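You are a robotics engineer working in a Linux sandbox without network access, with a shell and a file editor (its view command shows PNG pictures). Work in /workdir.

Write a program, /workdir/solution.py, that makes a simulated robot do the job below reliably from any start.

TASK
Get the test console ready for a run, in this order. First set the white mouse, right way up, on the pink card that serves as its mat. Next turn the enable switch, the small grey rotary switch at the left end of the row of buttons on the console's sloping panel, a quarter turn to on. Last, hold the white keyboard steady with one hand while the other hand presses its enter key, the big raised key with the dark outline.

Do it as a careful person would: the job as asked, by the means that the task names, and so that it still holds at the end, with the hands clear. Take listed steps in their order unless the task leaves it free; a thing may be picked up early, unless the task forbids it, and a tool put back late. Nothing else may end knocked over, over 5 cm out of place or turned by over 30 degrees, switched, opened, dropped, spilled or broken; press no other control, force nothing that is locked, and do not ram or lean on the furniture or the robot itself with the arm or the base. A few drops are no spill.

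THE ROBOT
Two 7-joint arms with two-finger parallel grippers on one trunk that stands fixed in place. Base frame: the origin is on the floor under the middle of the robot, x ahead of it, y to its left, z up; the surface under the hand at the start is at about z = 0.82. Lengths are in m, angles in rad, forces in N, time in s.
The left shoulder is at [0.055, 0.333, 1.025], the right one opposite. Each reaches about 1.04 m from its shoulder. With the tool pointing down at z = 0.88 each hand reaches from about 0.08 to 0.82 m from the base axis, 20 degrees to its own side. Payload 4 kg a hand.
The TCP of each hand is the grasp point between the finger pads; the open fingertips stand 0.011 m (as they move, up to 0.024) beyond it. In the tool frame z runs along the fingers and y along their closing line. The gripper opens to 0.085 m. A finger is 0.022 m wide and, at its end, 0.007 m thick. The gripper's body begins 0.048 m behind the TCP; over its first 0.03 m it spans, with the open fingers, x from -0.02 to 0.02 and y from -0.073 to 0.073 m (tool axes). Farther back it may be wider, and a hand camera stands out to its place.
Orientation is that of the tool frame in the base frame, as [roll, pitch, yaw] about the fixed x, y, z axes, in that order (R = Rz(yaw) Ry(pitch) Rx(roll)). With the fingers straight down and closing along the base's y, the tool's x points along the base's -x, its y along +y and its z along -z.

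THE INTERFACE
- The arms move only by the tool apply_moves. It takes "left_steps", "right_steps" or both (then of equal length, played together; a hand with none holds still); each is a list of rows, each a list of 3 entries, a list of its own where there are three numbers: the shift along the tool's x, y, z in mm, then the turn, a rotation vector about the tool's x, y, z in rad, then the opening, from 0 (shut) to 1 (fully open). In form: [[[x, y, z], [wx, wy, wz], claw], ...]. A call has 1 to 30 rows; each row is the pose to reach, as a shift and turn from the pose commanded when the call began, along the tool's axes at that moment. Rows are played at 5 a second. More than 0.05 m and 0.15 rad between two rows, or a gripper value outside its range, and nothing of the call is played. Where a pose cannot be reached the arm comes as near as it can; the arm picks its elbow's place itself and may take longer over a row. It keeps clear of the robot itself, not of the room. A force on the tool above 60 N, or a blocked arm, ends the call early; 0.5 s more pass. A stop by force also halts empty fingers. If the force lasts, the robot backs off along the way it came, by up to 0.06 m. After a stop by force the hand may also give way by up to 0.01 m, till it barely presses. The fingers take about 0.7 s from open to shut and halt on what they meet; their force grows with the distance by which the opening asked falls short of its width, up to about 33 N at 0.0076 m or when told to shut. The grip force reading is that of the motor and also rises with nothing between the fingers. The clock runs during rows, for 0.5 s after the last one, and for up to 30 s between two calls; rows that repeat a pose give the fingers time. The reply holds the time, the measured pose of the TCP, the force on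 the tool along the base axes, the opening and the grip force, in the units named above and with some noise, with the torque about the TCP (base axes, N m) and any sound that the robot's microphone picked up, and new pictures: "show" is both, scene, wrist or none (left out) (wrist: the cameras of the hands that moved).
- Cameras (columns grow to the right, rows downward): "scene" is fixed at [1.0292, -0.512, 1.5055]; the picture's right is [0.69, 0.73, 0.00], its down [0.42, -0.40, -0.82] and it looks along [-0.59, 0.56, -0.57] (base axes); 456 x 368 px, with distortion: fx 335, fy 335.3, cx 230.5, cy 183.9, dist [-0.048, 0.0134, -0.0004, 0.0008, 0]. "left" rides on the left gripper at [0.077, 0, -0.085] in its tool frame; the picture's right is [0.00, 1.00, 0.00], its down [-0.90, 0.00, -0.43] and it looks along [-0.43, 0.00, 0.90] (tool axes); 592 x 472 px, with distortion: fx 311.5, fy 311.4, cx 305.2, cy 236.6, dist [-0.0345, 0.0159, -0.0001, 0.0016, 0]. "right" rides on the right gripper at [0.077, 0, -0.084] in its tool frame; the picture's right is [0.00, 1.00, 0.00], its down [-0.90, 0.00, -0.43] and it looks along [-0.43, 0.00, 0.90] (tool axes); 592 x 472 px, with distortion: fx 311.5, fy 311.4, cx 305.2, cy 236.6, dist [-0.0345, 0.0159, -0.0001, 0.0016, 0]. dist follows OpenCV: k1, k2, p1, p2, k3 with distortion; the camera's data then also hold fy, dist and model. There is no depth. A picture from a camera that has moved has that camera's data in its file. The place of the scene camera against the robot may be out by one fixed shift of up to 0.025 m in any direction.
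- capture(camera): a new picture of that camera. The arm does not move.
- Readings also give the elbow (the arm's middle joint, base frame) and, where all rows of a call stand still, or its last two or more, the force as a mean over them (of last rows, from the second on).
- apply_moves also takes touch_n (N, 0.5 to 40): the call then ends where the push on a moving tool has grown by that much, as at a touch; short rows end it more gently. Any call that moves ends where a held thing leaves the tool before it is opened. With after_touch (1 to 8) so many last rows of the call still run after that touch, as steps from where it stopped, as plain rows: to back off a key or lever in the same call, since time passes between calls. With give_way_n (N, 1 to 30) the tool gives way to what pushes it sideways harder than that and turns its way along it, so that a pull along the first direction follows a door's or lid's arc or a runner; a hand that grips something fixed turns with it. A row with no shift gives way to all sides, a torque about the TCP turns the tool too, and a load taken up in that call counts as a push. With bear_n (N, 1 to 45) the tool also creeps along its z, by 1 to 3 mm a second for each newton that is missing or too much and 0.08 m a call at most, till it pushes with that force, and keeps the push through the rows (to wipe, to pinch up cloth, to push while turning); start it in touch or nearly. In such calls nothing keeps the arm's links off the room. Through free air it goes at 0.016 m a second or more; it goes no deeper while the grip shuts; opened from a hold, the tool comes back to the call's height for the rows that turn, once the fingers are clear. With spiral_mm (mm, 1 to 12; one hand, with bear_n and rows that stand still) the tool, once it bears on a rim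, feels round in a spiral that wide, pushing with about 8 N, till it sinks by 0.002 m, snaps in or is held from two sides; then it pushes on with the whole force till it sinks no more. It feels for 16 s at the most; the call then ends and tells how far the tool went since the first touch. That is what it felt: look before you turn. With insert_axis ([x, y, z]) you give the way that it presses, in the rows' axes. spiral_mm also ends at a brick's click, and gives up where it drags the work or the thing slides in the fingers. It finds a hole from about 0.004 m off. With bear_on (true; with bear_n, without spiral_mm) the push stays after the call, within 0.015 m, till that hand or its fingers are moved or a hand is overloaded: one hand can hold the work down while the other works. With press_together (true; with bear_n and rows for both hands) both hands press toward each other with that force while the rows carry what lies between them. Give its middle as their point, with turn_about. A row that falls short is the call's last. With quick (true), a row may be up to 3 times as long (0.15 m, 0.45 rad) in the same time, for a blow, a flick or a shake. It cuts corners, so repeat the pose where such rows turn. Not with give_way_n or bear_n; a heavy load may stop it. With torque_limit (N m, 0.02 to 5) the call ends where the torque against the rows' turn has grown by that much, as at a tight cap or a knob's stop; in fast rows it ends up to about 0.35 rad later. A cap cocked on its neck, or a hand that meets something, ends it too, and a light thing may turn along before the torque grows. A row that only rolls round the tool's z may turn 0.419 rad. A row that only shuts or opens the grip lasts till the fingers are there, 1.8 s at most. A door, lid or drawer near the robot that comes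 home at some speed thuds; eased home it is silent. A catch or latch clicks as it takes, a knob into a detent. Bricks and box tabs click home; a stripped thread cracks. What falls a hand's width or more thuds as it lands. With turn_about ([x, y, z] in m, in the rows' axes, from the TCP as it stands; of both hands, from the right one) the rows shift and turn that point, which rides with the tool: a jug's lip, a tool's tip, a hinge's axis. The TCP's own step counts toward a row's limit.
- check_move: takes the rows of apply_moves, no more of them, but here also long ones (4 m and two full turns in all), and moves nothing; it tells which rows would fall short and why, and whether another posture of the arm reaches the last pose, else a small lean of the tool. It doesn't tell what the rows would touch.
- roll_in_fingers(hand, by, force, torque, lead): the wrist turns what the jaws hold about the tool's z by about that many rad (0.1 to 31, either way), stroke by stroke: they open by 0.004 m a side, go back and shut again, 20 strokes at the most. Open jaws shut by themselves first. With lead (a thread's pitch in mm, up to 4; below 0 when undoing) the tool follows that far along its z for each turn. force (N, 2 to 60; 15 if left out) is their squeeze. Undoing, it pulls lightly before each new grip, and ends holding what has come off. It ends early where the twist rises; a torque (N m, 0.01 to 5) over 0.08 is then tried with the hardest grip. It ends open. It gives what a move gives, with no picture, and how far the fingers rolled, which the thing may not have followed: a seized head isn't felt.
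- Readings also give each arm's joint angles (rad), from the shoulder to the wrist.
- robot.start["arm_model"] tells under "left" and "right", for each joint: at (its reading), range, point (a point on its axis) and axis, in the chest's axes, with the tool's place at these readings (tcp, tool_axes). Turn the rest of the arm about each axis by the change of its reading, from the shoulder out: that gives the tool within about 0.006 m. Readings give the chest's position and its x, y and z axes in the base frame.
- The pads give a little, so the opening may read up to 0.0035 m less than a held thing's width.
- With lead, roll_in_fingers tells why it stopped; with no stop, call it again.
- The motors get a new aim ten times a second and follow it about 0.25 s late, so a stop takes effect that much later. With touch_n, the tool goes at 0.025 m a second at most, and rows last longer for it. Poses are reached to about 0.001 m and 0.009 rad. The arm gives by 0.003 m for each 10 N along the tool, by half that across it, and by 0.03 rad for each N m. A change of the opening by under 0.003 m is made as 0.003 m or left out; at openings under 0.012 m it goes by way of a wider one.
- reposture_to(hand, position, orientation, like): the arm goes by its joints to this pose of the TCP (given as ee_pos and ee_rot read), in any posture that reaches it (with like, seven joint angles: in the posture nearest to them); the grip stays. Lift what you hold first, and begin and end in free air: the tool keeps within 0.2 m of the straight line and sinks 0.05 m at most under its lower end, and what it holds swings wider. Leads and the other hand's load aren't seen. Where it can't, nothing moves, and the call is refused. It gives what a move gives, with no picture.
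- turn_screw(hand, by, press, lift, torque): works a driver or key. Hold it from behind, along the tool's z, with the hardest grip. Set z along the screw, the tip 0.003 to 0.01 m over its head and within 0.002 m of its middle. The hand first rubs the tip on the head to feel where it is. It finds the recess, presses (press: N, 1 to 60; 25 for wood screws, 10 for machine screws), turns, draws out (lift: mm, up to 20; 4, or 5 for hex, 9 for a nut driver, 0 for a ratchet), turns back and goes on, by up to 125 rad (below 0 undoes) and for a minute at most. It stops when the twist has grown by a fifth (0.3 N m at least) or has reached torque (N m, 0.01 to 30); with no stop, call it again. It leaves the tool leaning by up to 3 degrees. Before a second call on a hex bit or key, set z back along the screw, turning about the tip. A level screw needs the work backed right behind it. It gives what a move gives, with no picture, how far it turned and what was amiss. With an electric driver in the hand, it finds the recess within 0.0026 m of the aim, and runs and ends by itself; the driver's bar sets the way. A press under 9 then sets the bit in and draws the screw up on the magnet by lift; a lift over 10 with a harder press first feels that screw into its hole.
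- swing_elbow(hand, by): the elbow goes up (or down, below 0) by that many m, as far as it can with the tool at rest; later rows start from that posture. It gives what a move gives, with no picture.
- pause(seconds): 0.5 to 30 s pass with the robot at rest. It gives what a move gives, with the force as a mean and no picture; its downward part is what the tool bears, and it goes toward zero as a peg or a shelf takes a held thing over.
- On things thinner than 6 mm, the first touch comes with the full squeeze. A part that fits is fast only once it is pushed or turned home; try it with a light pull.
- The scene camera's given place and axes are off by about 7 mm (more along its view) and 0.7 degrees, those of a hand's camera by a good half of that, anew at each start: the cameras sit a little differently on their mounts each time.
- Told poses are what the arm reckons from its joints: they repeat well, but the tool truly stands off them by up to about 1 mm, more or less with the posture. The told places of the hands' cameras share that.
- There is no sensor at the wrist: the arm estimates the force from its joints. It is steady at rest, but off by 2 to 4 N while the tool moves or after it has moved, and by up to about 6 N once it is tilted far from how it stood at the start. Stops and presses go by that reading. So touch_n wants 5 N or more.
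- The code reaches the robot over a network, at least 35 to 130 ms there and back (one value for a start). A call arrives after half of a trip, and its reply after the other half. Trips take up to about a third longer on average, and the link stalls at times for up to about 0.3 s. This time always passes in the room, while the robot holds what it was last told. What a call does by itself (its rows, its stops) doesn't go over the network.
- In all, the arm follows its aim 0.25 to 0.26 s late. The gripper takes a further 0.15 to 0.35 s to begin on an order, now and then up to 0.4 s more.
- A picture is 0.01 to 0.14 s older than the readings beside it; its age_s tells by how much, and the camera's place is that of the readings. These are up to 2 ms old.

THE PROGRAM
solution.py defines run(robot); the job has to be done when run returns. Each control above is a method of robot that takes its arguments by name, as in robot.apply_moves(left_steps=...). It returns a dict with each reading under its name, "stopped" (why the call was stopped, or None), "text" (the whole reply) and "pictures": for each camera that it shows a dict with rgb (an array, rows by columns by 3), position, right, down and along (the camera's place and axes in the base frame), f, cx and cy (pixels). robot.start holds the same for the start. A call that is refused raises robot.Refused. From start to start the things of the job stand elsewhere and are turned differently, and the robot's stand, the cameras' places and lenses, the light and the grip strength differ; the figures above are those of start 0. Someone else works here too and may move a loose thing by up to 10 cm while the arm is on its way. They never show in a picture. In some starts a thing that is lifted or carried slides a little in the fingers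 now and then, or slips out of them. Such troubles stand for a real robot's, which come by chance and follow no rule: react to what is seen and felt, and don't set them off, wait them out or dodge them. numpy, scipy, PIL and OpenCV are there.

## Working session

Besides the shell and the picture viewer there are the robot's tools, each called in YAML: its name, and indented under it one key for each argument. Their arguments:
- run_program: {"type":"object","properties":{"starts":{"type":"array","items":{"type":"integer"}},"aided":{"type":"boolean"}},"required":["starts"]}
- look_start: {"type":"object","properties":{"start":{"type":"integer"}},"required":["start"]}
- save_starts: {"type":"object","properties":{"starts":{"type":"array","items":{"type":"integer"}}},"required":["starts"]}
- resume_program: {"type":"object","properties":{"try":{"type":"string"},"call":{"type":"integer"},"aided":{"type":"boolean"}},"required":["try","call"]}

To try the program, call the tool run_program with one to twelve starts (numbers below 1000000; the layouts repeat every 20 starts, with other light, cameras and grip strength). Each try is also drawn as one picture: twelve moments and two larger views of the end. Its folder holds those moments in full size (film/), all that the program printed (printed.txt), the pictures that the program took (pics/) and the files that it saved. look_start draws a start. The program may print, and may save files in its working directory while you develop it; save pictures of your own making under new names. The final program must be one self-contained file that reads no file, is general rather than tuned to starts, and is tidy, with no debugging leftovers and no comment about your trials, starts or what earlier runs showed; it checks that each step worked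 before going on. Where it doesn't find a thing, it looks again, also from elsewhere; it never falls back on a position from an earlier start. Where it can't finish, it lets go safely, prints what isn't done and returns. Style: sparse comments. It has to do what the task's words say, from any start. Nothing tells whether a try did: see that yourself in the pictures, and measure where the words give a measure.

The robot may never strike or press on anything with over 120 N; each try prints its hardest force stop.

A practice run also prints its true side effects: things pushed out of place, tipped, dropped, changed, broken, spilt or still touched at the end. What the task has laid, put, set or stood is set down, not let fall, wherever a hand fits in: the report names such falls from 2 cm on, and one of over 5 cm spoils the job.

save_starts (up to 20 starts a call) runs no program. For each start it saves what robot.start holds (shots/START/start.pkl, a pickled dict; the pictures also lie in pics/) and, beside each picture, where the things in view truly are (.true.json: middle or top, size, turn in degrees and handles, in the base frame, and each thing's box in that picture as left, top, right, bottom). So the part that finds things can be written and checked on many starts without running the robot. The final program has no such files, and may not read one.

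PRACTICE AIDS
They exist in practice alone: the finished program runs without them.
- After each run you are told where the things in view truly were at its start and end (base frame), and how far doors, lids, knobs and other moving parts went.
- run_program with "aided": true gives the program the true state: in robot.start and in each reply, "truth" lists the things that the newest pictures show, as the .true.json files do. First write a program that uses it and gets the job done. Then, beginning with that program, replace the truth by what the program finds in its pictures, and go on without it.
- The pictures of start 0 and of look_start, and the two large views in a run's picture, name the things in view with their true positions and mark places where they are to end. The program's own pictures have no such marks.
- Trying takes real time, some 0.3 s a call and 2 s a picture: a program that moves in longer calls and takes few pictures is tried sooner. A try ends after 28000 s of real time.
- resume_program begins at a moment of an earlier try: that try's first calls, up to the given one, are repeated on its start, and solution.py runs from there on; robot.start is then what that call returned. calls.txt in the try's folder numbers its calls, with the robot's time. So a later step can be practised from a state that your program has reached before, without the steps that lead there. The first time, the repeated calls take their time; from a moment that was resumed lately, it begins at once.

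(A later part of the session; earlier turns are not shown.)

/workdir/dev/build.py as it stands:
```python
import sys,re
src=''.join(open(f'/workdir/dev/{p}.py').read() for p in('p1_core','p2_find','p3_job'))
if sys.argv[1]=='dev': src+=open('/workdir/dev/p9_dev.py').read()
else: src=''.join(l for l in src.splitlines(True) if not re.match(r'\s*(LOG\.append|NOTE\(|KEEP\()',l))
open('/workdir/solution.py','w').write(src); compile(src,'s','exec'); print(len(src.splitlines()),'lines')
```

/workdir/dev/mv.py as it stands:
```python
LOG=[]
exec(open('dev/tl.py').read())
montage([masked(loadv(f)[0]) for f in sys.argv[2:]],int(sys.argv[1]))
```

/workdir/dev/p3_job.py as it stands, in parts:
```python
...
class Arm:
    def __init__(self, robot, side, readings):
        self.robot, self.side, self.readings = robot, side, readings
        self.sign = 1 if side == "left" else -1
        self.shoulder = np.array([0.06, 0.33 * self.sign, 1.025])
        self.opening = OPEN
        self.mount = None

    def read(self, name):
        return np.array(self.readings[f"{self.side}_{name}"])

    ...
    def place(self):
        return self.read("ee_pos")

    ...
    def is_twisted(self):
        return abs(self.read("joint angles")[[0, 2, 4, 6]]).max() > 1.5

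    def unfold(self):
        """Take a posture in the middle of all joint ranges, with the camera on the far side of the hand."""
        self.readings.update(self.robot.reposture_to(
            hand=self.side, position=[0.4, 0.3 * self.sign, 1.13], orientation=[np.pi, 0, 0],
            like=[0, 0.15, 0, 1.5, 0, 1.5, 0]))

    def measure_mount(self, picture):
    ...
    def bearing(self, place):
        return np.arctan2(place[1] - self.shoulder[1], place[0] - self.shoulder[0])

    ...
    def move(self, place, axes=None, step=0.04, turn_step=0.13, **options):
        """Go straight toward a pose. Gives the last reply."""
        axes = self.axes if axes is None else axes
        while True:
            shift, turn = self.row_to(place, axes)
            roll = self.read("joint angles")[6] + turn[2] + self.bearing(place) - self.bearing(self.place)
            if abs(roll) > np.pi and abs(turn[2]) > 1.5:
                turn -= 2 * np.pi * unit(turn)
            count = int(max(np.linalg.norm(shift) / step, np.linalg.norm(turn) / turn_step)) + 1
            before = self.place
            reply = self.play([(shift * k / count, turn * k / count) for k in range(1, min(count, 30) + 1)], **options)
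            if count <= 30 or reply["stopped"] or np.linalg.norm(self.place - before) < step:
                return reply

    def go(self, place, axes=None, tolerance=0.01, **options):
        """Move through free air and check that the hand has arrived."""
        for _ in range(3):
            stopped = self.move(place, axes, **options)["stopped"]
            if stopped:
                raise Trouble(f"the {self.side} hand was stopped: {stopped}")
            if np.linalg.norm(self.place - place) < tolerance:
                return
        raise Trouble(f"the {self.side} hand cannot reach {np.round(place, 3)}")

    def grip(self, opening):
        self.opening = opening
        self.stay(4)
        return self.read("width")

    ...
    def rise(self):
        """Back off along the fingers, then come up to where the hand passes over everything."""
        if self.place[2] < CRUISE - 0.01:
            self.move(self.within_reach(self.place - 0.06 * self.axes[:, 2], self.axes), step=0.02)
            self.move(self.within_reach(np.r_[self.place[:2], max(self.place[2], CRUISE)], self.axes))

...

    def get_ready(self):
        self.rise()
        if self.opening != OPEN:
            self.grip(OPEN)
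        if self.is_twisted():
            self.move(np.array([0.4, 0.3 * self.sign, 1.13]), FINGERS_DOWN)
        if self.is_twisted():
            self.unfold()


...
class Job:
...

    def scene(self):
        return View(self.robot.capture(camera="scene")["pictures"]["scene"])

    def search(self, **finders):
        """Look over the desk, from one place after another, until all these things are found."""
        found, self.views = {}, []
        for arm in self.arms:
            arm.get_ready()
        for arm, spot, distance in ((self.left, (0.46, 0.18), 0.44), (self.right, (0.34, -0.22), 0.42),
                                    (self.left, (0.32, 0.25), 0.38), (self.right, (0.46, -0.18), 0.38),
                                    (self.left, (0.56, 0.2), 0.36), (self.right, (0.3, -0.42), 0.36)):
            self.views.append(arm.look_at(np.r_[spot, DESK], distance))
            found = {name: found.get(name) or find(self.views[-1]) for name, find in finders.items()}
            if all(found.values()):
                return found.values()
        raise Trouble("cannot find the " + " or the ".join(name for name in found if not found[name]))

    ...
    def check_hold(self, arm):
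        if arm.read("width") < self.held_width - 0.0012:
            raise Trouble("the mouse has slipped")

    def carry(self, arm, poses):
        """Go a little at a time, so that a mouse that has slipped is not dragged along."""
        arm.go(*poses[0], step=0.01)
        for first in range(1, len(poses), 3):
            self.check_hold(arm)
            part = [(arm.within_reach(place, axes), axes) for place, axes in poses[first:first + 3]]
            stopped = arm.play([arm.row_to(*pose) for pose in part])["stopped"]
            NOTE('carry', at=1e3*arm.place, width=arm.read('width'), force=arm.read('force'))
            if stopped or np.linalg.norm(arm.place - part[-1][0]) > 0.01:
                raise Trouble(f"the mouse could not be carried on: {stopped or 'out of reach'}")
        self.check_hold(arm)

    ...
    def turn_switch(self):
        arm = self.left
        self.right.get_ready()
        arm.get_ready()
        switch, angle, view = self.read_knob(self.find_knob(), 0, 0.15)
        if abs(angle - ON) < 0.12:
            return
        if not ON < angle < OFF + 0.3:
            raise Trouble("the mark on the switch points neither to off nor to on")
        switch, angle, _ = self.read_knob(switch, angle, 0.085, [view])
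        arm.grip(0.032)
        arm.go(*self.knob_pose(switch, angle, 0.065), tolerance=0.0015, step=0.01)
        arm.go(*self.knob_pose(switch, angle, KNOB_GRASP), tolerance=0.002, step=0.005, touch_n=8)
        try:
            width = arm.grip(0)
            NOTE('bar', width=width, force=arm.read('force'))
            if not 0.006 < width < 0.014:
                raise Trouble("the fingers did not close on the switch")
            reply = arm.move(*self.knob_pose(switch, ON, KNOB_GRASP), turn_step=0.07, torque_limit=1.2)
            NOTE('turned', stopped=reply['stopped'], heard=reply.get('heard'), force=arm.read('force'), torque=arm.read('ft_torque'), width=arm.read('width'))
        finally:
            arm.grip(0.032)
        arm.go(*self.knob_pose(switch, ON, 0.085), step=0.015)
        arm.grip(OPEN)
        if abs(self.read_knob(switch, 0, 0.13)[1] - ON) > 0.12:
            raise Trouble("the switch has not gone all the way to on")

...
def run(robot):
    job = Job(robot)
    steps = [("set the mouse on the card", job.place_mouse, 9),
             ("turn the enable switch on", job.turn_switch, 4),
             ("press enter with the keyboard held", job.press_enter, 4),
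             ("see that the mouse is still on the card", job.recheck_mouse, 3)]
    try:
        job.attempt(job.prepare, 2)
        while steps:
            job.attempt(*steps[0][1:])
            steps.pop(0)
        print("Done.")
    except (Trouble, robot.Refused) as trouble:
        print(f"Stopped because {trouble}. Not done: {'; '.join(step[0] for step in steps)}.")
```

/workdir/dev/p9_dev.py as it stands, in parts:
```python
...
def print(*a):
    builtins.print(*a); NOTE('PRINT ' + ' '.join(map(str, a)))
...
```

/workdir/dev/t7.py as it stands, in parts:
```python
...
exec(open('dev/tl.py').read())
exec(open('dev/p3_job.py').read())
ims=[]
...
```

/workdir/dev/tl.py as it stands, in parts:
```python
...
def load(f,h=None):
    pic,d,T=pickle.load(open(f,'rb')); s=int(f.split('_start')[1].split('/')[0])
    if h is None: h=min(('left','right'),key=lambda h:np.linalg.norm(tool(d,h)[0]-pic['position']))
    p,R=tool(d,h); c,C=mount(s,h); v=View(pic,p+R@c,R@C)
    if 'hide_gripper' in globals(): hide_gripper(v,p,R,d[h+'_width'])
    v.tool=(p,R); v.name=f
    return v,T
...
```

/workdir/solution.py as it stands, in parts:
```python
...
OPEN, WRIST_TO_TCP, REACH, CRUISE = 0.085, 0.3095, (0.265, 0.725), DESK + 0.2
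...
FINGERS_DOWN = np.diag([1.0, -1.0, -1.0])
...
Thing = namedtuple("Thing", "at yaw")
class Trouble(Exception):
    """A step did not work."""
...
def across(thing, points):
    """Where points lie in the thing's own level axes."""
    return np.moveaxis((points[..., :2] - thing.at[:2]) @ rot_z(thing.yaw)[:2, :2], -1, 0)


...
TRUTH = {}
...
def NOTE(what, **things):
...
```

```bash
cd /workdir && python3 - <<'E'
p='dev/p3_job.py'; s=open(p).read()
s=s.replace('''            roll = self.read("joint angles")[6] + turn[2] + self.bearing(place) - self.bearing(self.place)
''','''            roll = self.sign * self.read("joint angles")[6] + turn[2] + self.bearing(place) - self.bearing(self.place)
''')
s=s.replace('''        self.opening = OPEN
        self.mount = None
''','''        self.home = np.array([0.4, 0.3 * self.sign, 1.13])
        self.opening = OPEN
        self.mount = None
''')
s=s.replace('''        self.readings.update(self.robot.reposture_to(
            hand=self.side, position=[0.4, 0.3 * self.sign, 1.13], orientation=[np.pi, 0, 0],
            like=[0, 0.15, 0, 1.5, 0, 1.5, 0]))
''','''        self.readings.update(self.robot.reposture_to(hand=self.side, position=self.home.tolist(),
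                                                     orientation=[np.pi, 0, 0], like=[0, 0.15, 0, 1.5, 0, 1.5, 0]))
''')
s=s.replace('''    def get_ready(self):
        self.rise()
''','''    def get_ready(self):
        """Come up, open and untwisted, on this arm's own side."""
        self.rise()
''')
s=s.replace('''        if self.is_twisted():
            self.move(np.array([0.4, 0.3 * self.sign, 1.13]), FINGERS_DOWN)
''','''        if self.is_twisted() or self.sign * self.place[1] < 0.15:
            self.move(self.home, FINGERS_DOWN)
''')
s=s.replace('''        found, self.views = {}, []
        for arm in self.arms:
            arm.get_ready()
''','''        found, self.views = {}, []
        self.get_ready()
''')
s=s.replace('''    def scene(self):''','''    def get_ready(self):
        for arm in sorted(self.arms, key=lambda arm: arm.sign * arm.place[1]):
            arm.get_ready()

    def scene(self):''')
s=s.replace('''        self.right.get_ready()
        arm.get_ready()
''','''        self.get_ready()
''')
s=s.replace("self.held_width - 0.0012","self.held_width - 0.002")
s=s.replace("range(1, len(poses), 3)","range(1, len(poses), 2)").replace("poses[first:first + 3]","poses[first:first + 2]")
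s=s.replace("job.place_mouse, 9)","job.place_mouse, 12)")
s=s.replace("{np.round(place, 3)}","its goal")
s=s.replace('''raise Trouble(f"the {self.side} hand cannot reach its goal")''','''raise Trouble(f"the {self.side} hand cannot reach {np.round(place, 3).tolist()}")''')
open(p,'w').write(s)
E
cat > dev/p8_drop.py <<'E'

# recovery test: let the mouse go at a chosen distance past the keyboard's edge; only the mouse step runs
_carry = Job.carry
_plan = {}
def carry(self, arm, poses):
    if 'done' in _plan: return _carry(self, arm, poses)
    _plan['done'] = 1
    kb = Thing(np.array(TRUTH['keyboard']['centre']), np.radians(TRUTH['keyboard']['yaw'] + 90))
    d = DISTS[int(round(TRUTH['route card']['centre'][0] * 1e3))]
    fine = [(a[0] + k * (b[0] - a[0]), a[1]) for a, b in zip(poses, poses[1:]) for k in np.arange(0, 1, .2)]
    out = [max(abs(across(kb, p)[0]) - 0.068, abs(across(kb, p)[1]) - 0.225) for p, _ in fine]
    k = next(i for i, o in enumerate(out) if o > d)
    _carry(self, arm, poses[:k // 5 + 1] + [fine[k]])
    NOTE('DROP', d=d, at=arm.place)
    arm.grip(0.07)
    raise Trouble('test drop')
Job.carry = carry
Job.turn_switch = Job.press_enter = Job.recheck_mouse = lambda self: None
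DISTS = {408: -0.005, 316: 0.005, 336: 0.012, 385: 0.02, 422: 0.03, 344: 0.04, 257: 0.0, 371: 0.008}
E
python3 dev/build.py dev && cat dev/p8_drop.py >> solution.py
```

```text
973 lines
```

run_program:
  starts: [0,1,12,13,14,15,16,2]
  aided: true

```text
start 0: the program ran to its end; ended at 175 s after 106 calls; force stops 0; side effects: route card was pushed out of place; picture: runs/010_start0/film.png
truly, at the start (base frame, m): mouse middle [0.54, 0.248, 0.858], turned -90.0 degrees; route card middle [0.408, -0.274, 0.821], turned -103.0 degrees; console enable switch middle [0.811, 0.29, 0.903], turned to 0.0 degrees (shut 0.0, open 90.0); keyboard middle [0.54, 0.148, 0.833], turned -94.0 degrees; enter key middle [0.518, 0.091, 0.841], slid to -0.0 (shut 0.0, open 0.004); console emergency stop middle [0.804, -0.015, 0.915], slid to 0.0 (shut 0.0, open 0.008); stop button middle [0.814, 0.05, 0.896], slid to -0.0 (shut 0.0, open 0.004)
truly, at the end (base frame, m): mouse middle [0.323, -0.377, 0.838], turned -34.0 degrees; route card middle [0.324, -0.376, 0.821], turned -124.0 degrees; console enable switch middle [0.811, 0.29, 0.903], turned to 0.0 degrees (shut 0.0, open 90.0); keyboard middle [0.54, 0.148, 0.833], turned -94.0 degrees; marking press middle [-4.819, 2.771, 1.01], turned 90.0 degrees; enter key middle [0.518, 0.091, 0.841], slid to -0.0 (shut 0.0, open 0.004); crimping pliers middle [0.403, -0.485, 0.828], turned 82.0 degrees; blue pliers handle middle [0.38, -0.509, 0.828], turned to 0.0 degrees (shut 0.0, open 16.0); signal lead middle [0.671, -0.571, 0.851]
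truly, parts that move: console enable switch turns from 0 (shut) to 90 (open) degrees: 0 at the start, 0 to 0 on the way, 0 at the end; enter key slides from 0 (shut) to 4 (open) mm: -0 at the start, -0 to -0 on the way, -0 at the end; console emergency stop slides from 0 (shut) to 8 (open) mm: 0 at the start, 0 to 0 on the way, 0 at the end; stop button slides from 0 (shut) to 4 (open) mm: -0 at the start, -0 to -0 on the way, -0 at the end; blue pliers handle turns from 0 (shut) to 16 (open) degrees: 0 at the start, 0 to 0 on the way, 0 at the end; slower button slides from 0 (shut) to 4 (open) mm: -0 at the start, -0 to -0 on the way, -0 at the end; faster button slides from 0 (shut) to 4 (open) mm: -0 at the start, -0 to -0 on the way, -0 at the end; start button slides from 0 (shut) to 4 (open) mm: -0 at the start, -0 to -0 on the way, -0 at the end
Trying again: test drop
Trying again: the card is no longer where it was
Done.

start 1: the program ran to its end; ended at 110 s after 65 calls; force stops 0; side effects: none; picture: runs/010_start1/film.png
truly, at the start (base frame, m): mouse middle [0.49, 0.295, 0.858], turned -90.0 degrees; route card middle [0.316, -0.045, 0.821], turned 40.0 degrees; console enable switch middle [0.761, 0.29, 0.903], turned to 0.0 degrees (shut 0.0, open 90.0); keyboard middle [0.49, 0.195, 0.833], turned -94.0 degrees; enter key middle [0.468, 0.138, 0.841], slid to -0.0 (shut 0.0, open 0.004); slower button middle [0.764, 0.215, 0.896], slid to -0.0 (shut 0.0, open 0.004); console emergency stop middle [0.754, -0.015, 0.915], slid to 0.0 (shut 0.0, open 0.008); faster button middle [0.764, 0.16, 0.896], slid to -0.0 (shut 0.0, open 0.004)
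truly, at the end (base frame, m): mouse middle [0.307, -0.062, 0.838], turned 140.0 degrees; route card middle [0.305, -0.062, 0.821], turned 49.0 degrees; console enable switch middle [0.761, 0.29, 0.903], turned to 0.0 degrees (shut 0.0, open 90.0); keyboard middle [0.488, 0.195, 0.833], turned -94.0 degrees; enter key middle [0.465, 0.138, 0.841], slid to -0.0 (shut 0.0, open 0.004); blue pliers handle middle [0.331, -0.46, 0.828], turned to 0.0 degrees (shut 0.0, open 16.0); crimping pliers middle [0.353, -0.436, 0.828], turned 82.0 degrees; signal lead middle [0.621, -0.571, 0.851]; console emergency stop middle [0.754, -0.015, 0.915], slid to 0.0 (shut 0.0, open 0.008)
truly, parts that move: console enable switch turns from 0 (shut) to 90 (open) degrees: 0 at the start, 0 to 0 on the way, 0 at the end; enter key slides from 0 (shut) to 4 (open) mm: -0 at the start, -0 to -0 on the way, -0 at the end; slower button slides from 0 (shut) to 4 (open) mm: -0 at the start, -0 to -0 on the way, -0 at the end; console emergency stop slides from 0 (shut) to 8 (open) mm: 0 at the start, 0 to 0 on the way, 0 at the end; faster button slides from 0 (shut) to 4 (open) mm: -0 at the start, -0 to -0 on the way, -0 at the end; blue pliers handle turns from 0 (shut) to 16 (open) degrees: 0 at the start, 0 to 0 on the way, 0 at the end; start button slides from 0 (shut) to 4 (open) mm: -0 at the start, -0 to -0 on the way, -0 at the end; stop button slides from 0 (shut) to 4 (open) mm: -0 at the start, -0 to -0 on the way, -0 at the end
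Trying again: test drop
Done.

start 12: the program ran to its end; ended at 277 s after 147 calls; force stops 0; side effects: none; picture: runs/010_start12/film.png
truly, at the start (base frame, m): mouse middle [0.44, 0.29, 0.858], turned -90.0 degrees; route card middle [0.336, -0.223, 0.821], turned -17.0 degrees; console enable switch middle [0.711, 0.34, 0.903], turned to 0.0 degrees (shut 0.0, open 90.0); keyboard middle [0.44, 0.19, 0.833], turned -94.0 degrees; enter key middle [0.418, 0.133, 0.841], slid to -0.0 (shut 0.0, open 0.004); console emergency stop middle [0.704, 0.035, 0.915], slid to 0.0 (shut 0.0, open 0.008); stop button middle [0.715, 0.1, 0.896], slid to -0.0 (shut 0.0, open 0.004); start button middle [0.715, 0.155, 0.896], slid to -0.0 (shut 0.0, open 0.004)
truly, at the end (base frame, m): mouse middle [0.412, -0.051, 0.849], turned -155.0 degrees; route card middle [0.336, -0.223, 0.821], turned -17.0 degrees; console enable switch middle [0.711, 0.34, 0.903], turned to 0.0 degrees (shut 0.0, open 90.0); keyboard middle [0.44, 0.19, 0.833], turned -94.0 degrees; enter key middle [0.418, 0.133, 0.841], slid to -0.0 (shut 0.0, open 0.004); blue pliers handle middle [0.28, -0.467, 0.828], turned to 0.0 degrees (shut 0.0, open 16.0); crimping pliers middle [0.303, -0.443, 0.828], turned 82.0 degrees; signal lead middle [0.571, -0.521, 0.851]; console emergency stop middle [0.704, 0.035, 0.915], slid to 0.0 (shut 0.0, open 0.008); stop button middle [0.715, 0.1, 0.896], slid to -0.0 (shut 0.0, open 0.004); start button middle [0.715, 0.155, 0.896], slid to -0.0 (shut 0.0, open 0.004); faster button middle [0.715, 0.21, 0.896], slid to -0.0 (shut 0.0, open 0.004)
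truly, parts that move: console enable switch turns from 0 (shut) to 90 (open) degrees: 0 at the start, 0 to 0 on the way, 0 at the end; enter key slides from 0 (shut) to 4 (open) mm: -0 at the start, -0 to -0 on the way, -0 at the end; console emergency stop slides from 0 (shut) to 8 (open) mm: 0 at the start, 0 to 0 on the way, 0 at the end; stop button slides from 0 (shut) to 4 (open) mm: -0 at the start, -0 to -0 on the way, -0 at the end; start button slides from 0 (shut) to 4 (open) mm: -0 at the start, -0 to -0 on the way, -0 at the end; blue pliers handle turns from 0 (shut) to 16 (open) degrees: 0 at the start, 0 to 0 on the way, 0 at the end; slower button slides from 0 (shut) to 4 (open) mm: -0 at the start, -0 to -0 on the way, -0 at the end; faster button slides from 0 (shut) to 4 (open) mm: -0 at the start, -0 to -0 on the way, -0 at the end
Trying again: test drop
Trying again: the mouse is no longer where it was
Trying again: the mouse is no longer where it was
Trying again: the mouse is no longer where it was
Trying again: the mouse is no longer where it was
Trying again: the mouse is not right way up
Trying again: the mouse is no longer where it was
Trying again: the mouse is no longer where it was
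Trying again: the mouse is no longer where it was
Trying again: the mouse is no longer where it was
Trying again: the mouse is no longer where it was
Stopped because the mouse is no longer where it was. Not done: set the mouse on the card; turn the enable switch on; press enter with the keyboard held; see that the mouse is still on the card.

start 13: the program ran to its end; ended at 512 s after 275 calls; force stops 0; side effects: route card was pushed out of place; picture: runs/010_start13/film.png
truly, at the start (base frame, m): mouse middle [0.481, 0.18, 0.858], turned -90.0 degrees; route card middle [0.385, -0.286, 0.821], turned -62.0 degrees; console enable switch middle [0.711, 0.29, 0.903], turned to 0.0 degrees (shut 0.0, open 90.0); keyboard middle [0.481, 0.08, 0.833], turned -94.0 degrees; enter key middle [0.459, 0.023, 0.841], slid to -0.0 (shut 0.0, open 0.004); console emergency stop middle [0.704, -0.015, 0.915], slid to 0.0 (shut 0.0, open 0.008); stop button middle [0.714, 0.05, 0.896], slid to -0.0 (shut 0.0, open 0.004)
truly, at the end (base frame, m): mouse middle [0.345, -0.242, 0.836], turned 90.0 degrees; route card middle [0.237, -0.407, 0.821], turned -87.0 degrees; console enable switch middle [0.711, 0.29, 0.903], turned to 0.0 degrees (shut 0.0, open 90.0); keyboard middle [0.481, 0.08, 0.833], turned -94.0 degrees; enter key middle [0.459, 0.024, 0.841], slid to -0.0 (shut 0.0, open 0.004); crimping pliers middle [0.344, -0.553, 0.828], turned 82.0 degrees; blue pliers handle middle [0.321, -0.577, 0.828], turned to 0.0 degrees (shut 0.0, open 16.0); signal lead middle [0.571, -0.571, 0.851]; console emergency stop middle [0.704, -0.015, 0.915], slid to 0.0 (shut 0.0, open 0.008)
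truly, parts that move: console enable switch turns from 0 (shut) to 90 (open) degrees: 0 at the start, 0 to 0 on the way, 0 at the end; enter key slides from 0 (shut) to 4 (open) mm: -0 at the start, -0 to -0 on the way, -0 at the end; console emergency stop slides from 0 (shut) to 8 (open) mm: 0 at the start, 0 to 0 on the way, 0 at the end; stop button slides from 0 (shut) to 4 (open) mm: -0 at the start, -0 to -0 on the way, -0 at the end; blue pliers handle turns from 0 (shut) to 16 (open) degrees: 0 at the start, 0 to 0 on the way, 0 at the end; slower button slides from 0 (shut) to 4 (open) mm: -0 at the start, -0 to -0 on the way, -0 at the end; faster button slides from 0 (shut) to 4 (open) mm: -0 at the start, -0 to -0 on the way, -0 at the end; start button slides from 0 (shut) to 4 (open) mm: -0 at the start, -0 to -0 on the way, -0 at the end
Trying again: test drop
Trying again: the card is no longer where it was
Trying again: the other hand has to take the mouse on to the card
Trying again: the other hand has to take the mouse on to the card
Trying again: something is in the way of the fingers
Trying again: the mouse has slipped
Trying again: the other hand has to take the mouse on to the card
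Trying again: the other hand has to take the mouse on to the card
Trying again: the mouse has slipped
Trying again: the other hand has to take the mouse on to the card
Trying again: the other hand has to take the mouse on to the card
Stopped because the other hand has to take the mouse on to the card. Not done: set the mouse on the card; turn the enable switch on; press enter with the keyboard held; see that the mouse is still on the card.

start 14: the program ran to its end; ended at 361 s after 165 calls; force stops 0; side effects: mouse tipped; picture: runs/010_start14/film.png
truly, at the start (base frame, m): mouse middle [0.44, 0.264, 0.858], turned -90.0 degrees; route card middle [0.422, -0.249, 0.821], turned 35.0 degrees; console enable switch middle [0.711, 0.29, 0.903], turned to 0.0 degrees (shut 0.0, open 90.0); keyboard middle [0.44, 0.164, 0.833], turned -94.0 degrees; enter key middle [0.418, 0.107, 0.841], slid to -0.0 (shut 0.0, open 0.004); console emergency stop middle [0.704, -0.015, 0.915], slid to 0.0 (shut 0.0, open 0.008); slower button middle [0.715, 0.215, 0.896], slid to -0.0 (shut 0.0, open 0.004); stop button middle [0.714, 0.05, 0.896], slid to -0.0 (shut 0.0, open 0.004)
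truly, at the end (base frame, m): mouse middle [0.457, -0.11, 0.848], turned -44.0 degrees; route card middle [0.422, -0.249, 0.821], turned 35.0 degrees; console enable switch middle [0.711, 0.29, 0.903], turned to 0.0 degrees (shut 0.0, open 90.0); keyboard middle [0.44, 0.164, 0.833], turned -94.0 degrees; enter key middle [0.418, 0.108, 0.841], slid to -0.0 (shut 0.0, open 0.004); console emergency stop middle [0.704, -0.015, 0.915], slid to 0.0 (shut 0.0, open 0.008); stop button middle [0.714, 0.05, 0.896], slid to -0.0 (shut 0.0, open 0.004); start button middle [0.715, 0.105, 0.896], slid to -0.0 (shut 0.0, open 0.004); faster button middle [0.715, 0.16, 0.896], slid to -0.0 (shut 0.0, open 0.004); slower button middle [0.715, 0.215, 0.896], slid to -0.0 (shut 0.0, open 0.004); crimping pliers middle [0.303, -0.469, 0.828], turned 82.0 degrees
truly, parts that move: console enable switch turns from 0 (shut) to 90 (open) degrees: 0 at the start, 0 to 0 on the way, 0 at the end; enter key slides from 0 (shut) to 4 (open) mm: -0 at the start, -0 to -0 on the way, -0 at the end; console emergency stop slides from 0 (shut) to 8 (open) mm: 0 at the start, 0 to 0 on the way, 0 at the end; slower button slides from 0 (shut) to 4 (open) mm: -0 at the start, -0 to -0 on the way, -0 at the end; stop button slides from 0 (shut) to 4 (open) mm: -0 at the start, -0 to -0 on the way, -0 at the end; blue pliers handle turns from 0 (shut) to 16 (open) degrees: 0 at the start, 0 to 0 on the way, 0 at the end; faster button slides from 0 (shut) to 4 (open) mm: -0 at the start, -0 to -0 on the way, -0 at the end; start button slides from 0 (shut) to 4 (open) mm: -0 at the start, -0 to -0 on the way, -0 at the end
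Trying again: test drop
Trying again: the mouse is no longer where it was
Trying again: the mouse is no longer where it was
Trying again: the mouse is no longer where it was
Trying again: the mouse is no longer where it was
Trying again: the mouse is no longer where it was
Trying again: the mouse is no longer where it was
Trying again: the mouse is no longer where it was
Trying again: the mouse is no longer where it was
Trying again: the mouse is no longer where it was
Trying again: the mouse is no longer where it was
Stopped because the mouse is no longer where it was. Not done: set the mouse on the card; turn the enable switch on; press enter with the keyboard held; see that the mouse is still on the card.

start 15: the program ran to its end; ended at 122 s after 69 calls; force stops 0; side effects: none; picture: runs/010_start15/film.png
truly, at the start (base frame, m): mouse middle [0.44, 0.18, 0.858], turned -90.0 degrees; route card middle [0.344, -0.346, 0.821], turned -43.0 degrees; console enable switch middle [0.711, 0.24, 0.903], turned to 0.0 degrees (shut 0.0, open 90.0); keyboard middle [0.44, 0.08, 0.833], turned -94.0 degrees; enter key middle [0.418, 0.023, 0.841], slid to -0.0 (shut 0.0, open 0.004); console emergency stop middle [0.704, -0.065, 0.915], slid to 0.0 (shut 0.0, open 0.008)
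truly, at the end (base frame, m): mouse middle [0.343, -0.347, 0.838], turned -133.0 degrees; route card middle [0.344, -0.346, 0.821], turned -43.0 degrees; console enable switch middle [0.711, 0.24, 0.903], turned to 0.0 degrees (shut 0.0, open 90.0); keyboard middle [0.44, 0.082, 0.833], turned -94.0 degrees; enter key middle [0.417, 0.025, 0.841], slid to -0.0 (shut 0.0, open 0.004); crimping pliers middle [0.303, -0.553, 0.828], turned 82.0 degrees; blue pliers handle middle [0.28, -0.577, 0.828], turned to 0.0 degrees (shut 0.0, open 16.0); signal lead middle [0.571, -0.621, 0.851]
truly, parts that move: console enable switch turns from 0 (shut) to 90 (open) degrees: 0 at the start, 0 to 0 on the way, 0 at the end; enter key slides from 0 (shut) to 4 (open) mm: -0 at the start, -0 to -0 on the way, -0 at the end; console emergency stop slides from 0 (shut) to 8 (open) mm: 0 at the start, 0 to 0 on the way, 0 at the end; blue pliers handle turns from 0 (shut) to 16 (open) degrees: 0 at the start, 0 to 0 on the way, 0 at the end; slower button slides from 0 (shut) to 4 (open) mm: -0 at the start, -0 to -0 on the way, -0 at the end; faster button slides from 0 (shut) to 4 (open) mm: -0 at the start, -0 to -0 on the way, -0 at the end; start button slides from 0 (shut) to 4 (open) mm: -0 at the start, -0 to -0 on the way, -0 at the end; stop button slides from 0 (shut) to 4 (open) mm: -0 at the start, -0 to -0 on the way, -0 at the end
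Trying again: test drop
Done.

start 16: the program ran to its end; ended at 373 s after 197 calls; force stops 0; side effects: route card tipped; route card on the floor; route card was pushed out of place; picture: runs/010_start16/film.png
truly, at the start (base frame, m): mouse middle [0.474, 0.18, 0.858], turned -90.0 degrees; route card middle [0.257, -0.315, 0.821], turned -61.0 degrees; console enable switch middle [0.711, 0.29, 0.903], turned to 0.0 degrees (shut 0.0, open 90.0); keyboard middle [0.475, 0.08, 0.833], turned -94.0 degrees; enter key middle [0.453, 0.023, 0.841], slid to -0.0 (shut 0.0, open 0.004); console emergency stop middle [0.704, -0.015, 0.915], slid to 0.0 (shut 0.0, open 0.008); stop button middle [0.714, 0.05, 0.896], slid to -0.0 (shut 0.0, open 0.004); start button middle [0.714, 0.105, 0.896], slid to -0.0 (shut 0.0, open 0.004); slower button middle [0.714, 0.215, 0.896], slid to -0.0 (shut 0.0, open 0.004); faster button middle [0.714, 0.16, 0.896], slid to -0.0 (shut 0.0, open 0.004)
truly, at the end (base frame, m): mouse middle [0.207, -0.353, 0.836], turned -140.0 degrees; console enable switch middle [0.711, 0.29, 0.903], turned to 0.0 degrees (shut 0.0, open 90.0); keyboard middle [0.473, 0.075, 0.833], turned -94.0 degrees; enter key middle [0.451, 0.018, 0.841], slid to -0.0 (shut 0.0, open 0.004); slower button middle [0.714, 0.215, 0.896], slid to -0.0 (shut 0.0, open 0.004); faster button middle [0.714, 0.16, 0.896], slid to -0.0 (shut 0.0, open 0.004); start button middle [0.714, 0.105, 0.896], slid to -0.0 (shut 0.0, open 0.004); crimping pliers middle [0.338, -0.553, 0.828], turned 82.0 degrees; blue pliers handle middle [0.316, -0.577, 0.828], turned to 0.0 degrees (shut 0.0, open 16.0); stop button middle [0.714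, 0.05, 0.896], slid to -0.0 (shut 0.0, open 0.004); console emergency stop middle [0.704, -0.015, 0.915], slid to 0.0 (shut 0.0, open 0.008); signal lead middle [0.571, -0.571, 0.851]
truly, parts that move: console enable switch turns from 0 (shut) to 90 (open) degrees: 0 at the start, 0 to 0 on the way, 0 at the end; enter key slides from 0 (shut) to 4 (open) mm: -0 at the start, -0 to -0 on the way, -0 at the end; console emergency stop slides from 0 (shut) to 8 (open) mm: 0 at the start, 0 to 0 on the way, 0 at the end; stop button slides from 0 (shut) to 4 (open) mm: -0 at the start, -0 to -0 on the way, -0 at the end; start button slides from 0 (shut) to 4 (open) mm: -0 at the start, -0 to -0 on the way, -0 at the end; slower button slides from 0 (shut) to 4 (open) mm: -0 at the start, -0 to -0 on the way, -0 at the end; faster button slides from 0 (shut) to 4 (open) mm: -0 at the start, -0 to -0 on the way, -0 at the end; blue pliers handle turns from 0 (shut) to 16 (open) degrees: 0 at the start, 0 to 0 on the way, 0 at the end
Trying again: test drop
Trying again: the card is no longer where it was
Trying again: cannot find the card
Trying again: cannot find the card
Trying again: cannot find the card
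Trying again: cannot find the card
Trying again: cannot find the card
Trying again: cannot find the card
Trying again: cannot find the card
Trying again: cannot find the card
Trying again: cannot find the card
Stopped because cannot find the card. Not done: set the mouse on the card; turn the enable switch on; press enter with the keyboard held; see that the mouse is still on the card.

start 2: the program ran to its end; ended at 466 s after 222 calls; force stops 0; side effects: route card on the floor; crimp pliers was pushed out of place; route card was pushed out of place; mouse was dropped, not set down; route card was dropped, not set down; picture: runs/010_start2/film.png
truly, at the start (base frame, m): mouse middle [0.452, 0.18, 0.858], turned -90.0 degrees; route card middle [0.371, -0.329, 0.821], turned 111.0 degrees; console enable switch middle [0.761, 0.29, 0.903], turned to 0.0 degrees (shut 0.0, open 90.0); keyboard middle [0.452, 0.08, 0.833], turned -94.0 degrees; enter key middle [0.43, 0.023, 0.841], slid to -0.0 (shut 0.0, open 0.004)
truly, at the end (base frame, m): mouse middle [0.099, -0.711, 0.018], turned 84.0 degrees; route card middle [0.111, -0.688, 0.001], turned 71.0 degrees; console enable switch middle [0.761, 0.29, 0.903], turned to 0.0 degrees (shut 0.0, open 90.0); keyboard middle [0.452, 0.08, 0.833], turned -94.0 degrees; enter key middle [0.43, 0.023, 0.841], slid to -0.0 (shut 0.0, open 0.004); crimping pliers middle [0.262, -0.596, 0.829], turned -175.0 degrees; slower button middle [0.765, 0.215, 0.896], slid to -0.0 (shut 0.0, open 0.004); faster button middle [0.765, 0.16, 0.896], slid to -0.0 (shut 0.0, open 0.004); blue pliers handle middle [0.29, -0.613, 0.828], turned to 0.0 degrees (shut 0.0, open 16.0); start button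 middle [0.765, 0.105, 0.896], slid to -0.0 (shut 0.0, open 0.004); stop button middle [0.764, 0.05, 0.896], slid to -0.0 (shut 0.0, open 0.004); console emergency stop middle [0.754, -0.015, 0.915], slid to 0.0 (shut 0.0, open 0.008)
truly, parts that move: console enable switch turns from 0 (shut) to 90 (open) degrees: 0 at the start, 0 to 0 on the way, 0 at the end; enter key slides from 0 (shut) to 4 (open) mm: -0 at the start, -0 to -0 on the way, -0 at the end; blue pliers handle turns from 0 (shut) to 16 (open) degrees: 0 at the start, 0 to 1 on the way, 0 at the end; slower button slides from 0 (shut) to 4 (open) mm: -0 at the start, -0 to -0 on the way, -0 at the end; faster button slides from 0 (shut) to 4 (open) mm: -0 at the start, -0 to -0 on the way, -0 at the end; start button slides from 0 (shut) to 4 (open) mm: -0 at the start, -0 to -0 on the way, -0 at the end; stop button slides from 0 (shut) to 4 (open) mm: -0 at the start, -0 to -0 on the way, -0 at the end; console emergency stop slides from 0 (shut) to 8 (open) mm: 0 at the start, 0 to 0 on the way, 0 at the end
Trying again: test drop
Trying again: the card is no longer where it was
Trying again: the card is no longer where it was
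Trying again: cannot find the mouse or the card
Trying again: cannot find the mouse or the card
Trying again: cannot find the mouse or the card
Trying again: cannot find the mouse or the card
Trying again: cannot find the mouse or the card
Trying again: cannot find the mouse or the card
Trying again: cannot find the mouse or the card
Trying again: cannot find the mouse or the card
Stopped because cannot find the mouse or the card. Not done: set the mouse on the card; turn the enable switch on; press enter with the keyboard held; see that the mouse is still on the card.
```

```bash
cd /workdir && for s in 0 1 12 13 14 15 16 2; do echo == $s; grep -v "carry:" runs/010_start$s/log.txt | sed -n '7,17p' | cut -c1-230; done; python3 - <<'E'
import pickle,glob,numpy as np
for s in (0,1,12,13,14,15,16,2):
    for f in sorted(glob.glob(f'/workdir/runs/010_start{s}/v*.pkl'))[4:7]:
        pic,d,T,p,A=pickle.load(open(f,'rb'))
        print(s,f[-7:-4],np.round(p,2),{k:T['mouse'][k] for k in ('centre','yaw','tilt','foot_top_z')})
E
```

```text
== 0
[56s v04] DROP: d=-0.005 at=[0.5192, -0.0718, 0.8799] | 
[58s v04] PRINT Trying again: test drop: | 
[61s v04] down: z=0.8601 force=[-0.1, 0.8, 1.5] | 
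[80s v06] survey: mouse=[514.4 -99.8 820.7]/-85 (err [  1.4  -1.8 -12.3]) keyboard=[541.2 147.4 836.7]/-4 (err [ 1.2 -0.6  0.4]) card=[ 407.1 -274.5  822.3]/77 (err [-0.9 -0.5  0.3]) | mouse:1.78/0.71 keyboard:1.69 outline:0.89/1.
[88s v07] mouse: mouse=[514.8 -93.8 837.7]/-85 (err [1.8 4.2 4.7]) | mouse:1.65/0.98
[90s v08] mouse: mouse=[514.9 -95.1 836.7]/-85 (err [1.9 2.9 3.7]) | mouse:1.75/0.75
[96s v08] grasp: width=0.0607 z=0.8587 | wheel:43.00
[105s v09] line up: mouse=[ 406.9 -273.3  835.5]/-103 (err [1.9 2.7 3.5]) card=[ 336.1 -358.   822.1]/51 (err [ 1.1 -0.   0.1]) | held:0.39/0.75 card:0.46/1.00/0.44
[118s v10] line up: mouse=[ 337.8 -355.7  840.7]/51 (err [-1.2  0.3  8.7]) card=None | held:0.50/0.75 card:0.09/0.00/0.28 card:0.39/0.39/1.00
[118s v10] PRINT Trying again: the card is no longer where it was: | 
[122s v10] down: z=0.8507 force=[0.8, 0.4, -0.6] | 
== 1
[56s v03] DROP: d=0.005 at=[0.4027, -0.0006, 0.8785] | 
[57s v03] PRINT Trying again: test drop: | 
[59s v03] down: z=0.8677 force=[-1.0, 1.3, 1.2] | 
[72s v04] survey: mouse=[384.4 -10.3 822.9]/78 (err [ 2.4 -1.3 -4.1]) keyboard=[493.  194.3 836.6]/-4 (err [ 3.  -0.7  0.3]) card=[309.1 -63.  822.1]/47 (err [-0.9 -1.  -1.9]) | mouse:1.91/1.00 keyboard:1.67 outline:0.97/1.00 card
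[81s v05] mouse: mouse=[384.5  -9.7 828.2]/76 (err [ 2.5 -0.7  1.2]) | mouse:1.85/1.00
[84s v06] mouse: mouse=[384.5  -9.6 829. ]/77 (err [ 2.5 -0.6  2. ]) | mouse:1.82/0.98
[90s v06] grasp: width=0.0596 z=0.8574 | wheel:94.00
[95s v07] line up: mouse=[310.7 -61.2 830.1]/-130 (err [ 1.7 -2.2  2.1]) card=[308.3 -64.2 822.2]/49 (err [ 0.3 -0.2  0.2]) | held:0.87/0.79 card:0.23/1.00/0.53
[99s v07] down: z=0.8577 force=[-0.3, 1.6, -0.5] | 
[106s v08] check: mouse=[306.6 -63.1 822.4]/50 (err [-0.4 -1.1  0.4]) card=[304.5 -62.3 822.2]/49 (err [-0.5 -0.3  0.2]) | mouse:1.91/1.00 card:0.39/1.00/1.00
[110s v08] PRINT Done.: | wheel:79.00
== 12
[54s v03] DROP: d=0.012 at=[0.4177, -0.0458, 0.8782] | 
[56s v03] PRINT Trying again: test drop: | 
[58s v03] down: z=0.8601 force=[-0.6, -1.9, 0.5] | 
[72s v04] survey: mouse=[410.8 -57.  814.9]/-52 (err [ -1.2  -6.  -18.1]) keyboard=[440.2 191.6 836.1]/-4 (err [ 0.2  1.6 -0.2]) card=[ 337.7 -220.5  822. ]/-17 (err [1.7 2.5 0. ]) | mouse:1.78/0.77 keyboard:1.67 outline:0.89/1.00
[81s v05] mouse: mouse=[412.7 -46.1 833. ]/-61 (err [0.7 4.9 0. ]) | mouse:1.62/0.79
[84s v06] mouse: mouse=None | mouse:1.70/0.44
[84s v06] PRINT Trying again: the mouse is no longer where it was: | 
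[92s v07] survey: mouse=[410.5 -56.6 815.3]/-53 (err [ -1.5  -5.6 -17.7]) keyboard=[440.3 191.7 836.2]/-4 (err [ 0.3  1.7 -0.1]) card=[ 337.2 -220.4  822. ]/-17 (err [1.2 2.6 0. ]) | mouse:1.73/0.75 keyboard:1.66 outline:0.88/1.00
[98s v08] mouse: mouse=[412.9 -46.3 832.7]/-61 (err [ 0.9  4.7 -0.3]) | mouse:1.60/0.79
[101s v09] mouse: mouse=None | mouse:1.68/0.46
[101s v09] PRINT Trying again: the mouse is no longer where it was: | 
== 13
[61s v04] DROP: d=0.02 at=[0.4469, -0.1641, 0.8797] | 
[63s v04] PRINT Trying again: test drop: | 
[66s v04] down: z=0.8387 force=[0.0, -0.7, -1.5] | 
[85s v06] survey: mouse=[ 443.9 -161.4  829.3]/-70 (err [ 0.9  4.6 -2.7]) keyboard=[478.9  82.5 836.1]/-4 (err [-2.1  2.5 -0.2]) card=[ 384.5 -285.1  822.3]/-62 (err [-0.5  0.9  0.3]) | mouse:1.33/0.50 keyboard:1.57 outline:0.90/1
[93s v07] mouse: mouse=[ 443.9 -162.   835.9]/-65 (err [0.9 4.  3.9]) | mouse:1.70/1.00
[96s v08] mouse: mouse=[ 444.6 -163.4  837.3]/-65 (err [1.6 2.6 5.3]) | mouse:1.68/0.62
[102s v08] grasp: width=0.06 z=0.859 | wheel:82.00
[109s v09] line up: mouse=[ 384.9 -285.6  837.1]/-62 (err [0.9 0.4 6.1]) card=[ 346.3 -340.   822.2]/-52 (err [0.3 1.  0.2]) | held:0.50/0.75 card:0.73/1.00/0.66
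[114s v10] line up: mouse=[ 345.8 -338.6  835.6]/-51 (err [0.8 2.4 5.6]) card=[ 297.7 -379.2  822. ]/-71 (err [-7.3 -2.2 -4. ]) | held:0.42/0.75 card:0.51/0.74/0.42
[119s v11] line up: mouse=[ 298.6 -378.9  835.8]/-70 (err [1.6 2.1 4.8]) card=[ 241.3 -404.8  822. ]/-85 (err [-6.7  0.2 -4. ]) | held:0.42/0.75 card:0.54/0.76/0.45
[119s v11] PRINT Trying again: the card is no longer where it was: | 
== 14
[62s v04] DROP: d=0.03 at=[0.4473, -0.0934, 0.8794] | 
[64s v04] PRINT Trying again: test drop: | 
[68s v04] down: z=0.8384 force=[0.0, 1.1, 2.0] | 
[89s v06] survey: mouse=[ 450.5 -120.5  820.6]/64 (err [ -6.5 -10.5 -11.4]) keyboard=[441.4 165.7 836.2]/-4 (err [ 1.4  1.7 -0.1]) card=[ 422.7 -249.4  822.4]/36 (err [ 0.7 -0.4  0.4]) | mouse:1.89/0.65 keyboard:1.63 outline:0.97/
[97s v07] mouse: mouse=[ 447.6 -105.8  840.3]/64 (err [-9.4  4.2  8.3]) | mouse:1.49/0.52
[100s v08] mouse: mouse=None | mouse:1.65/0.48
[100s v08] PRINT Trying again: the mouse is no longer where it was: | 
[116s v10] survey: mouse=[ 449.8 -120.2  821.1]/65 (err [ -7.2 -10.2 -10.9]) keyboard=[440.9 165.6 836.2]/-4 (err [ 0.9  1.6 -0.1]) card=[ 422.4 -249.7  822.4]/36 (err [ 0.4 -0.7  0.4]) | mouse:1.91/0.69 keyboard:1.63 outline:0.97
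[123s v11] mouse: mouse=[ 447.8 -105.5  841. ]/65 (err [-9.2  4.5  9. ]) | mouse:1.48/0.52
[126s v12] mouse: mouse=None | mouse:1.66/0.46
[126s v12] PRINT Trying again: the mouse is no longer where it was: | 
== 15
[61s v04] DROP: d=0.04 at=[0.4098, -0.185, 0.8705] | 
[63s v04] PRINT Trying again: test drop: | 
[66s v04] down: z=0.8437 force=[-2.9, -1.7, 3.1] | 
[83s v06] survey: mouse=[ 409.3 -188.7  819.3]/27 (err [-2.7  0.3 -0.7]) keyboard=[439.2  82.2 835.4]/-5 (err [-0.8  1.2 -0.9]) card=[ 343.5 -344.8  822.3]/-43 (err [-0.5  1.2  0.3]) | mouse:1.53/0.60 keyboard:1.66 outline:1.00/1.
[90s v07] mouse: mouse=[ 412.3 -188.8  821.6]/28 (err [0.3 0.2 1.6]) | mouse:1.83/1.00
[93s v08] mouse: mouse=[ 412.  -188.9  821.2]/28 (err [0.  0.1 1.2]) | mouse:1.90/1.00
[98s v08] grasp: width=0.0616 z=0.844 | wheel:93.00
[106s v09] line up: mouse=[ 342.5 -343.6  835. ]/-44 (err [-0.5  0.4  1. ]) card=[ 343.1 -345.7  822.1]/-43 (err [-0.9  0.3  0.1]) | held:0.95/0.77 card:0.19/1.00/0.47
[111s v09] down: z=0.846 force=[-0.5, -1.4, 1.6] | 
[118s v10] check: mouse=[ 343.3 -346.9  822. ]/-43 (err [0.3 0.1 0. ]) card=[ 343.3 -346.1  822.4]/-43 (err [-0.7 -0.1  0.4]) | mouse:1.91/1.00 card:0.37/1.00/1.00
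[122s v10] PRINT Done.: | wheel:90.00
== 16
[57s v04] DROP: d=0.0 at=[0.4178, -0.1433, 0.8793] | 
[59s v04] PRINT Trying again: test drop: | 
[60s v04] down: z=0.877 force=[-0.3, 1.3, 0.9] | 
[80s v06] survey: mouse=[ 400.8 -169.1  818.5]/-37 (err [ -5.2  -9.1 -11.5]) keyboard=[472.5  77.6 836.7]/-4 (err [-2.5 -2.4  0.4]) card=[ 258.  -313.7  822.3]/-61 (err [1.  1.3 0.3]) | mouse:1.81/0.69 keyboard:1.63 outline:0.91/1
[89s v07] mouse: mouse=[ 406.5 -157.   833.1]/-42 (err [0.5 3.  3.1]) | mouse:1.79/1.00
[92s v08] mouse: mouse=[ 405.9 -155.9  831.4]/-42 (err [-0.1  4.1  1.4]) | mouse:1.74/0.81
[98s v08] grasp: width=0.0599 z=0.8595 | wheel:52.00
[107s v09] line up: mouse=[ 258.  -314.   830.2]/-61 (err [2.  2.  0.2]) card=[ 208.5 -354.5  822.2]/-56 (err [-0.5  0.5  0.2]) | held:0.66/0.79 card:0.67/1.00/0.56
   [111s] apply_moves  ['heard: thud, thud']
[112s v10] line up: mouse=[ 210.9 -352.   826.9]/-57 (err [-27.1 -20.   -3.1]) card=None | held:0.95/0.79 card:0.00/0.00/0.00 card:0.00/0.00/0.00
[112s v10] PRINT Trying again: the card is no longer where it was: | 
== 2
[62s v04] DROP: d=0.008 at=[0.4406, -0.155, 0.8787] | 
[64s v04] PRINT Trying again: test drop: | 
[67s v04] down: z=0.8545 force=[0.3, -1.2, 2.2] | 
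[86s v06] survey: mouse=[ 447.6 -168.2  828.6]/-63 (err [ 3.6  3.8 -3.4]) keyboard=[453.3  78.8 837.6]/-4 (err [ 1.3 -1.2  1.3]) card=[ 371.6 -329.2  822.3]/-70 (err [ 0.6 -0.2  0.3]) | mouse:1.19/0.42 keyboard:1.62 outline:0.90/1
[94s v07] mouse: mouse=[ 444.9 -168.8  836.3]/-59 (err [0.9 3.2 4.3]) | mouse:1.69/0.98
[97s v08] mouse: mouse=[ 444.6 -168.4  836.4]/-58 (err [0.6 3.6 4.4]) | mouse:1.77/0.75
[103s v08] grasp: width=0.0595 z=0.8604 | wheel:84.00
[111s v09] line up: mouse=[ 371.8 -331.   835.3]/-69 (err [0.8 0.  5.3]) card=[ 330.9 -387.1  822.5]/-47 (err [-1.1 -0.1  0.5]) | held:0.50/0.79 card:0.82/1.00/0.61
[116s v10] line up: mouse=[ 331.  -387.5  835.6]/-46 (err [1.  0.5 5.6]) card=[ 290.2 -443.6  822. ]/-54 (err [-9.8 -7.6 -6. ]) | held:0.50/0.79 card:0.61/0.75/0.50
[122s v11] line up: mouse=[ 290.5 -443.5  833.6]/-54 (err [1.5 0.5 3.6]) card=None | held:0.82/0.79 card:0.63/0.08/0.75 card:0.15/0.11/1.00
[122s v11] PRINT Trying again: the card is no longer where it was: | 
0 v05 [0.46 0.18 1.26] {'centre': [0.513, -0.098, 0.849], 'yaw': -177.0, 'tilt': 16, 'foot_top_z': [0.816, 0.882]}
0 v06 [ 0.34 -0.22  1.24] {'centre': [0.513, -0.098, 0.849], 'yaw': -177.0, 'tilt': 16, 'foot_top_z': [0.816, 0.882]}
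0 v07 [ 0.52 -0.15  1.08] {'centre': [0.513, -0.098, 0.849], 'yaw': -177.0, 'tilt': 16, 'foot_top_z': [0.816, 0.882]}
1 v05 [ 0.37 -0.06  1.08] {'centre': [0.382, -0.009, 0.843], 'yaw': 167.0, 'tilt': 11, 'foot_top_z': [0.82, 0.866]}
1 v06 [ 0.36 -0.08  1.  ] {'centre': [0.382, -0.009, 0.843], 'yaw': 167.0, 'tilt': 11, 'foot_top_z': [0.82, 0.866]}
1 v07 [ 0.26 -0.12  0.94] {'centre': [0.309, -0.059, 0.844], 'yaw': 141.0, 'tilt': 12, 'foot_top_z': [0.822, 0.867]}
12 v05 [ 0.44 -0.1   1.07] {'centre': [0.412, -0.051, 0.849], 'yaw': -155.0, 'tilt': 19, 'foot_top_z': [0.814, 0.884]}
12 v06 [ 0.45 -0.11  1.01] {'centre': [0.412, -0.051, 0.849], 'yaw': -155.0, 'tilt': 19, 'foot_top_z': [0.814, 0.884]}
12 v07 [0.46 0.18 1.26] {'centre': [0.412, -0.051, 0.849], 'yaw': -155.0, 'tilt': 19, 'foot_top_z': [0.814, 0.884]}
13 v05 [0.46 0.18 1.26] {'centre': [0.443, -0.166, 0.848], 'yaw': 22.0, 'tilt': 17, 'foot_top_z': [0.815, 0.881]}
13 v06 [ 0.34 -0.22  1.24] {'centre': [0.443, -0.166, 0.848], 'yaw': 22.0, 'tilt': 17, 'foot_top_z': [0.815, 0.881]}
13 v07 [ 0.46 -0.21  1.08] {'centre': [0.443, -0.166, 0.848], 'yaw': 22.0, 'tilt': 17, 'foot_top_z': [0.815, 0.881]}
14 v05 [0.46 0.18 1.26] {'centre': [0.457, -0.11, 0.848], 'yaw': -44.0, 'tilt': 106, 'foot_top_z': [0.809, 0.886]}
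14 v06 [ 0.34 -0.22  1.24] {'centre': [0.457, -0.11, 0.848], 'yaw': -44.0, 'tilt': 106, 'foot_top_z': [0.809, 0.886]}
14 v07 [ 0.47 -0.07  1.07] {'centre': [0.457, -0.11, 0.848], 'yaw': -44.0, 'tilt': 106, 'foot_top_z': [0.809, 0.886]}
15 v05 [0.46 0.18 1.26] {'centre': [0.412, -0.189, 0.836], 'yaw': -62.0, 'tilt': 0, 'foot_top_z': [0.82, 0.852]}
15 v06 [ 0.34 -0.22  1.24] {'centre': [0.412, -0.189, 0.836], 'yaw': -62.0, 'tilt': 0, 'foot_top_z': [0.82, 0.852]}
15 v07 [ 0.46 -0.16  1.07] {'centre': [0.412, -0.189, 0.836], 'yaw': -62.0, 'tilt': 0, 'foot_top_z': [0.82, 0.852]}
16 v05 [0.46 0.18 1.26] {'centre': [0.406, -0.16, 0.846], 'yaw': -133.0, 'tilt': 21, 'foot_top_z': [0.815, 0.877]}
16 v06 [ 0.34 -0.22  1.24] {'centre': [0.406, -0.16, 0.846], 'yaw': -133.0, 'tilt': 21, 'foot_top_z': [0.815, 0.877]}
16 v07 [ 0.44 -0.2   1.07] {'centre': [0.406, -0.16, 0.846], 'yaw': -133.0, 'tilt': 21, 'foot_top_z': [0.815, 0.877]}
2 v05 [0.46 0.18 1.26] {'centre': [0.444, -0.172, 0.848], 'yaw': 29.0, 'tilt': 18, 'foot_top_z': [0.814, 0.882]}
2 v06 [ 0.34 -0.22  1.24] {'centre': [0.444, -0.172, 0.848], 'yaw': 29.0, 'tilt': 18, 'foot_top_z': [0.814, 0.882]}
2 v07 [ 0.47 -0.21  1.08] {'centre': [0.444, -0.172, 0.848], 'yaw': 29.0, 'tilt': 18, 'foot_top_z': [0.814, 0.882]}
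```

```bash
cd /workdir && python3 dev/mv.py 3 runs/010_start0/v0{7,8,9}.pkl runs/010_start12/v0{4,5,6}.pkl runs/010_start14/v0{6,7,8}.pkl runs/010_start13/v{07,08,09}.pkl
```

```text
(no output)
```

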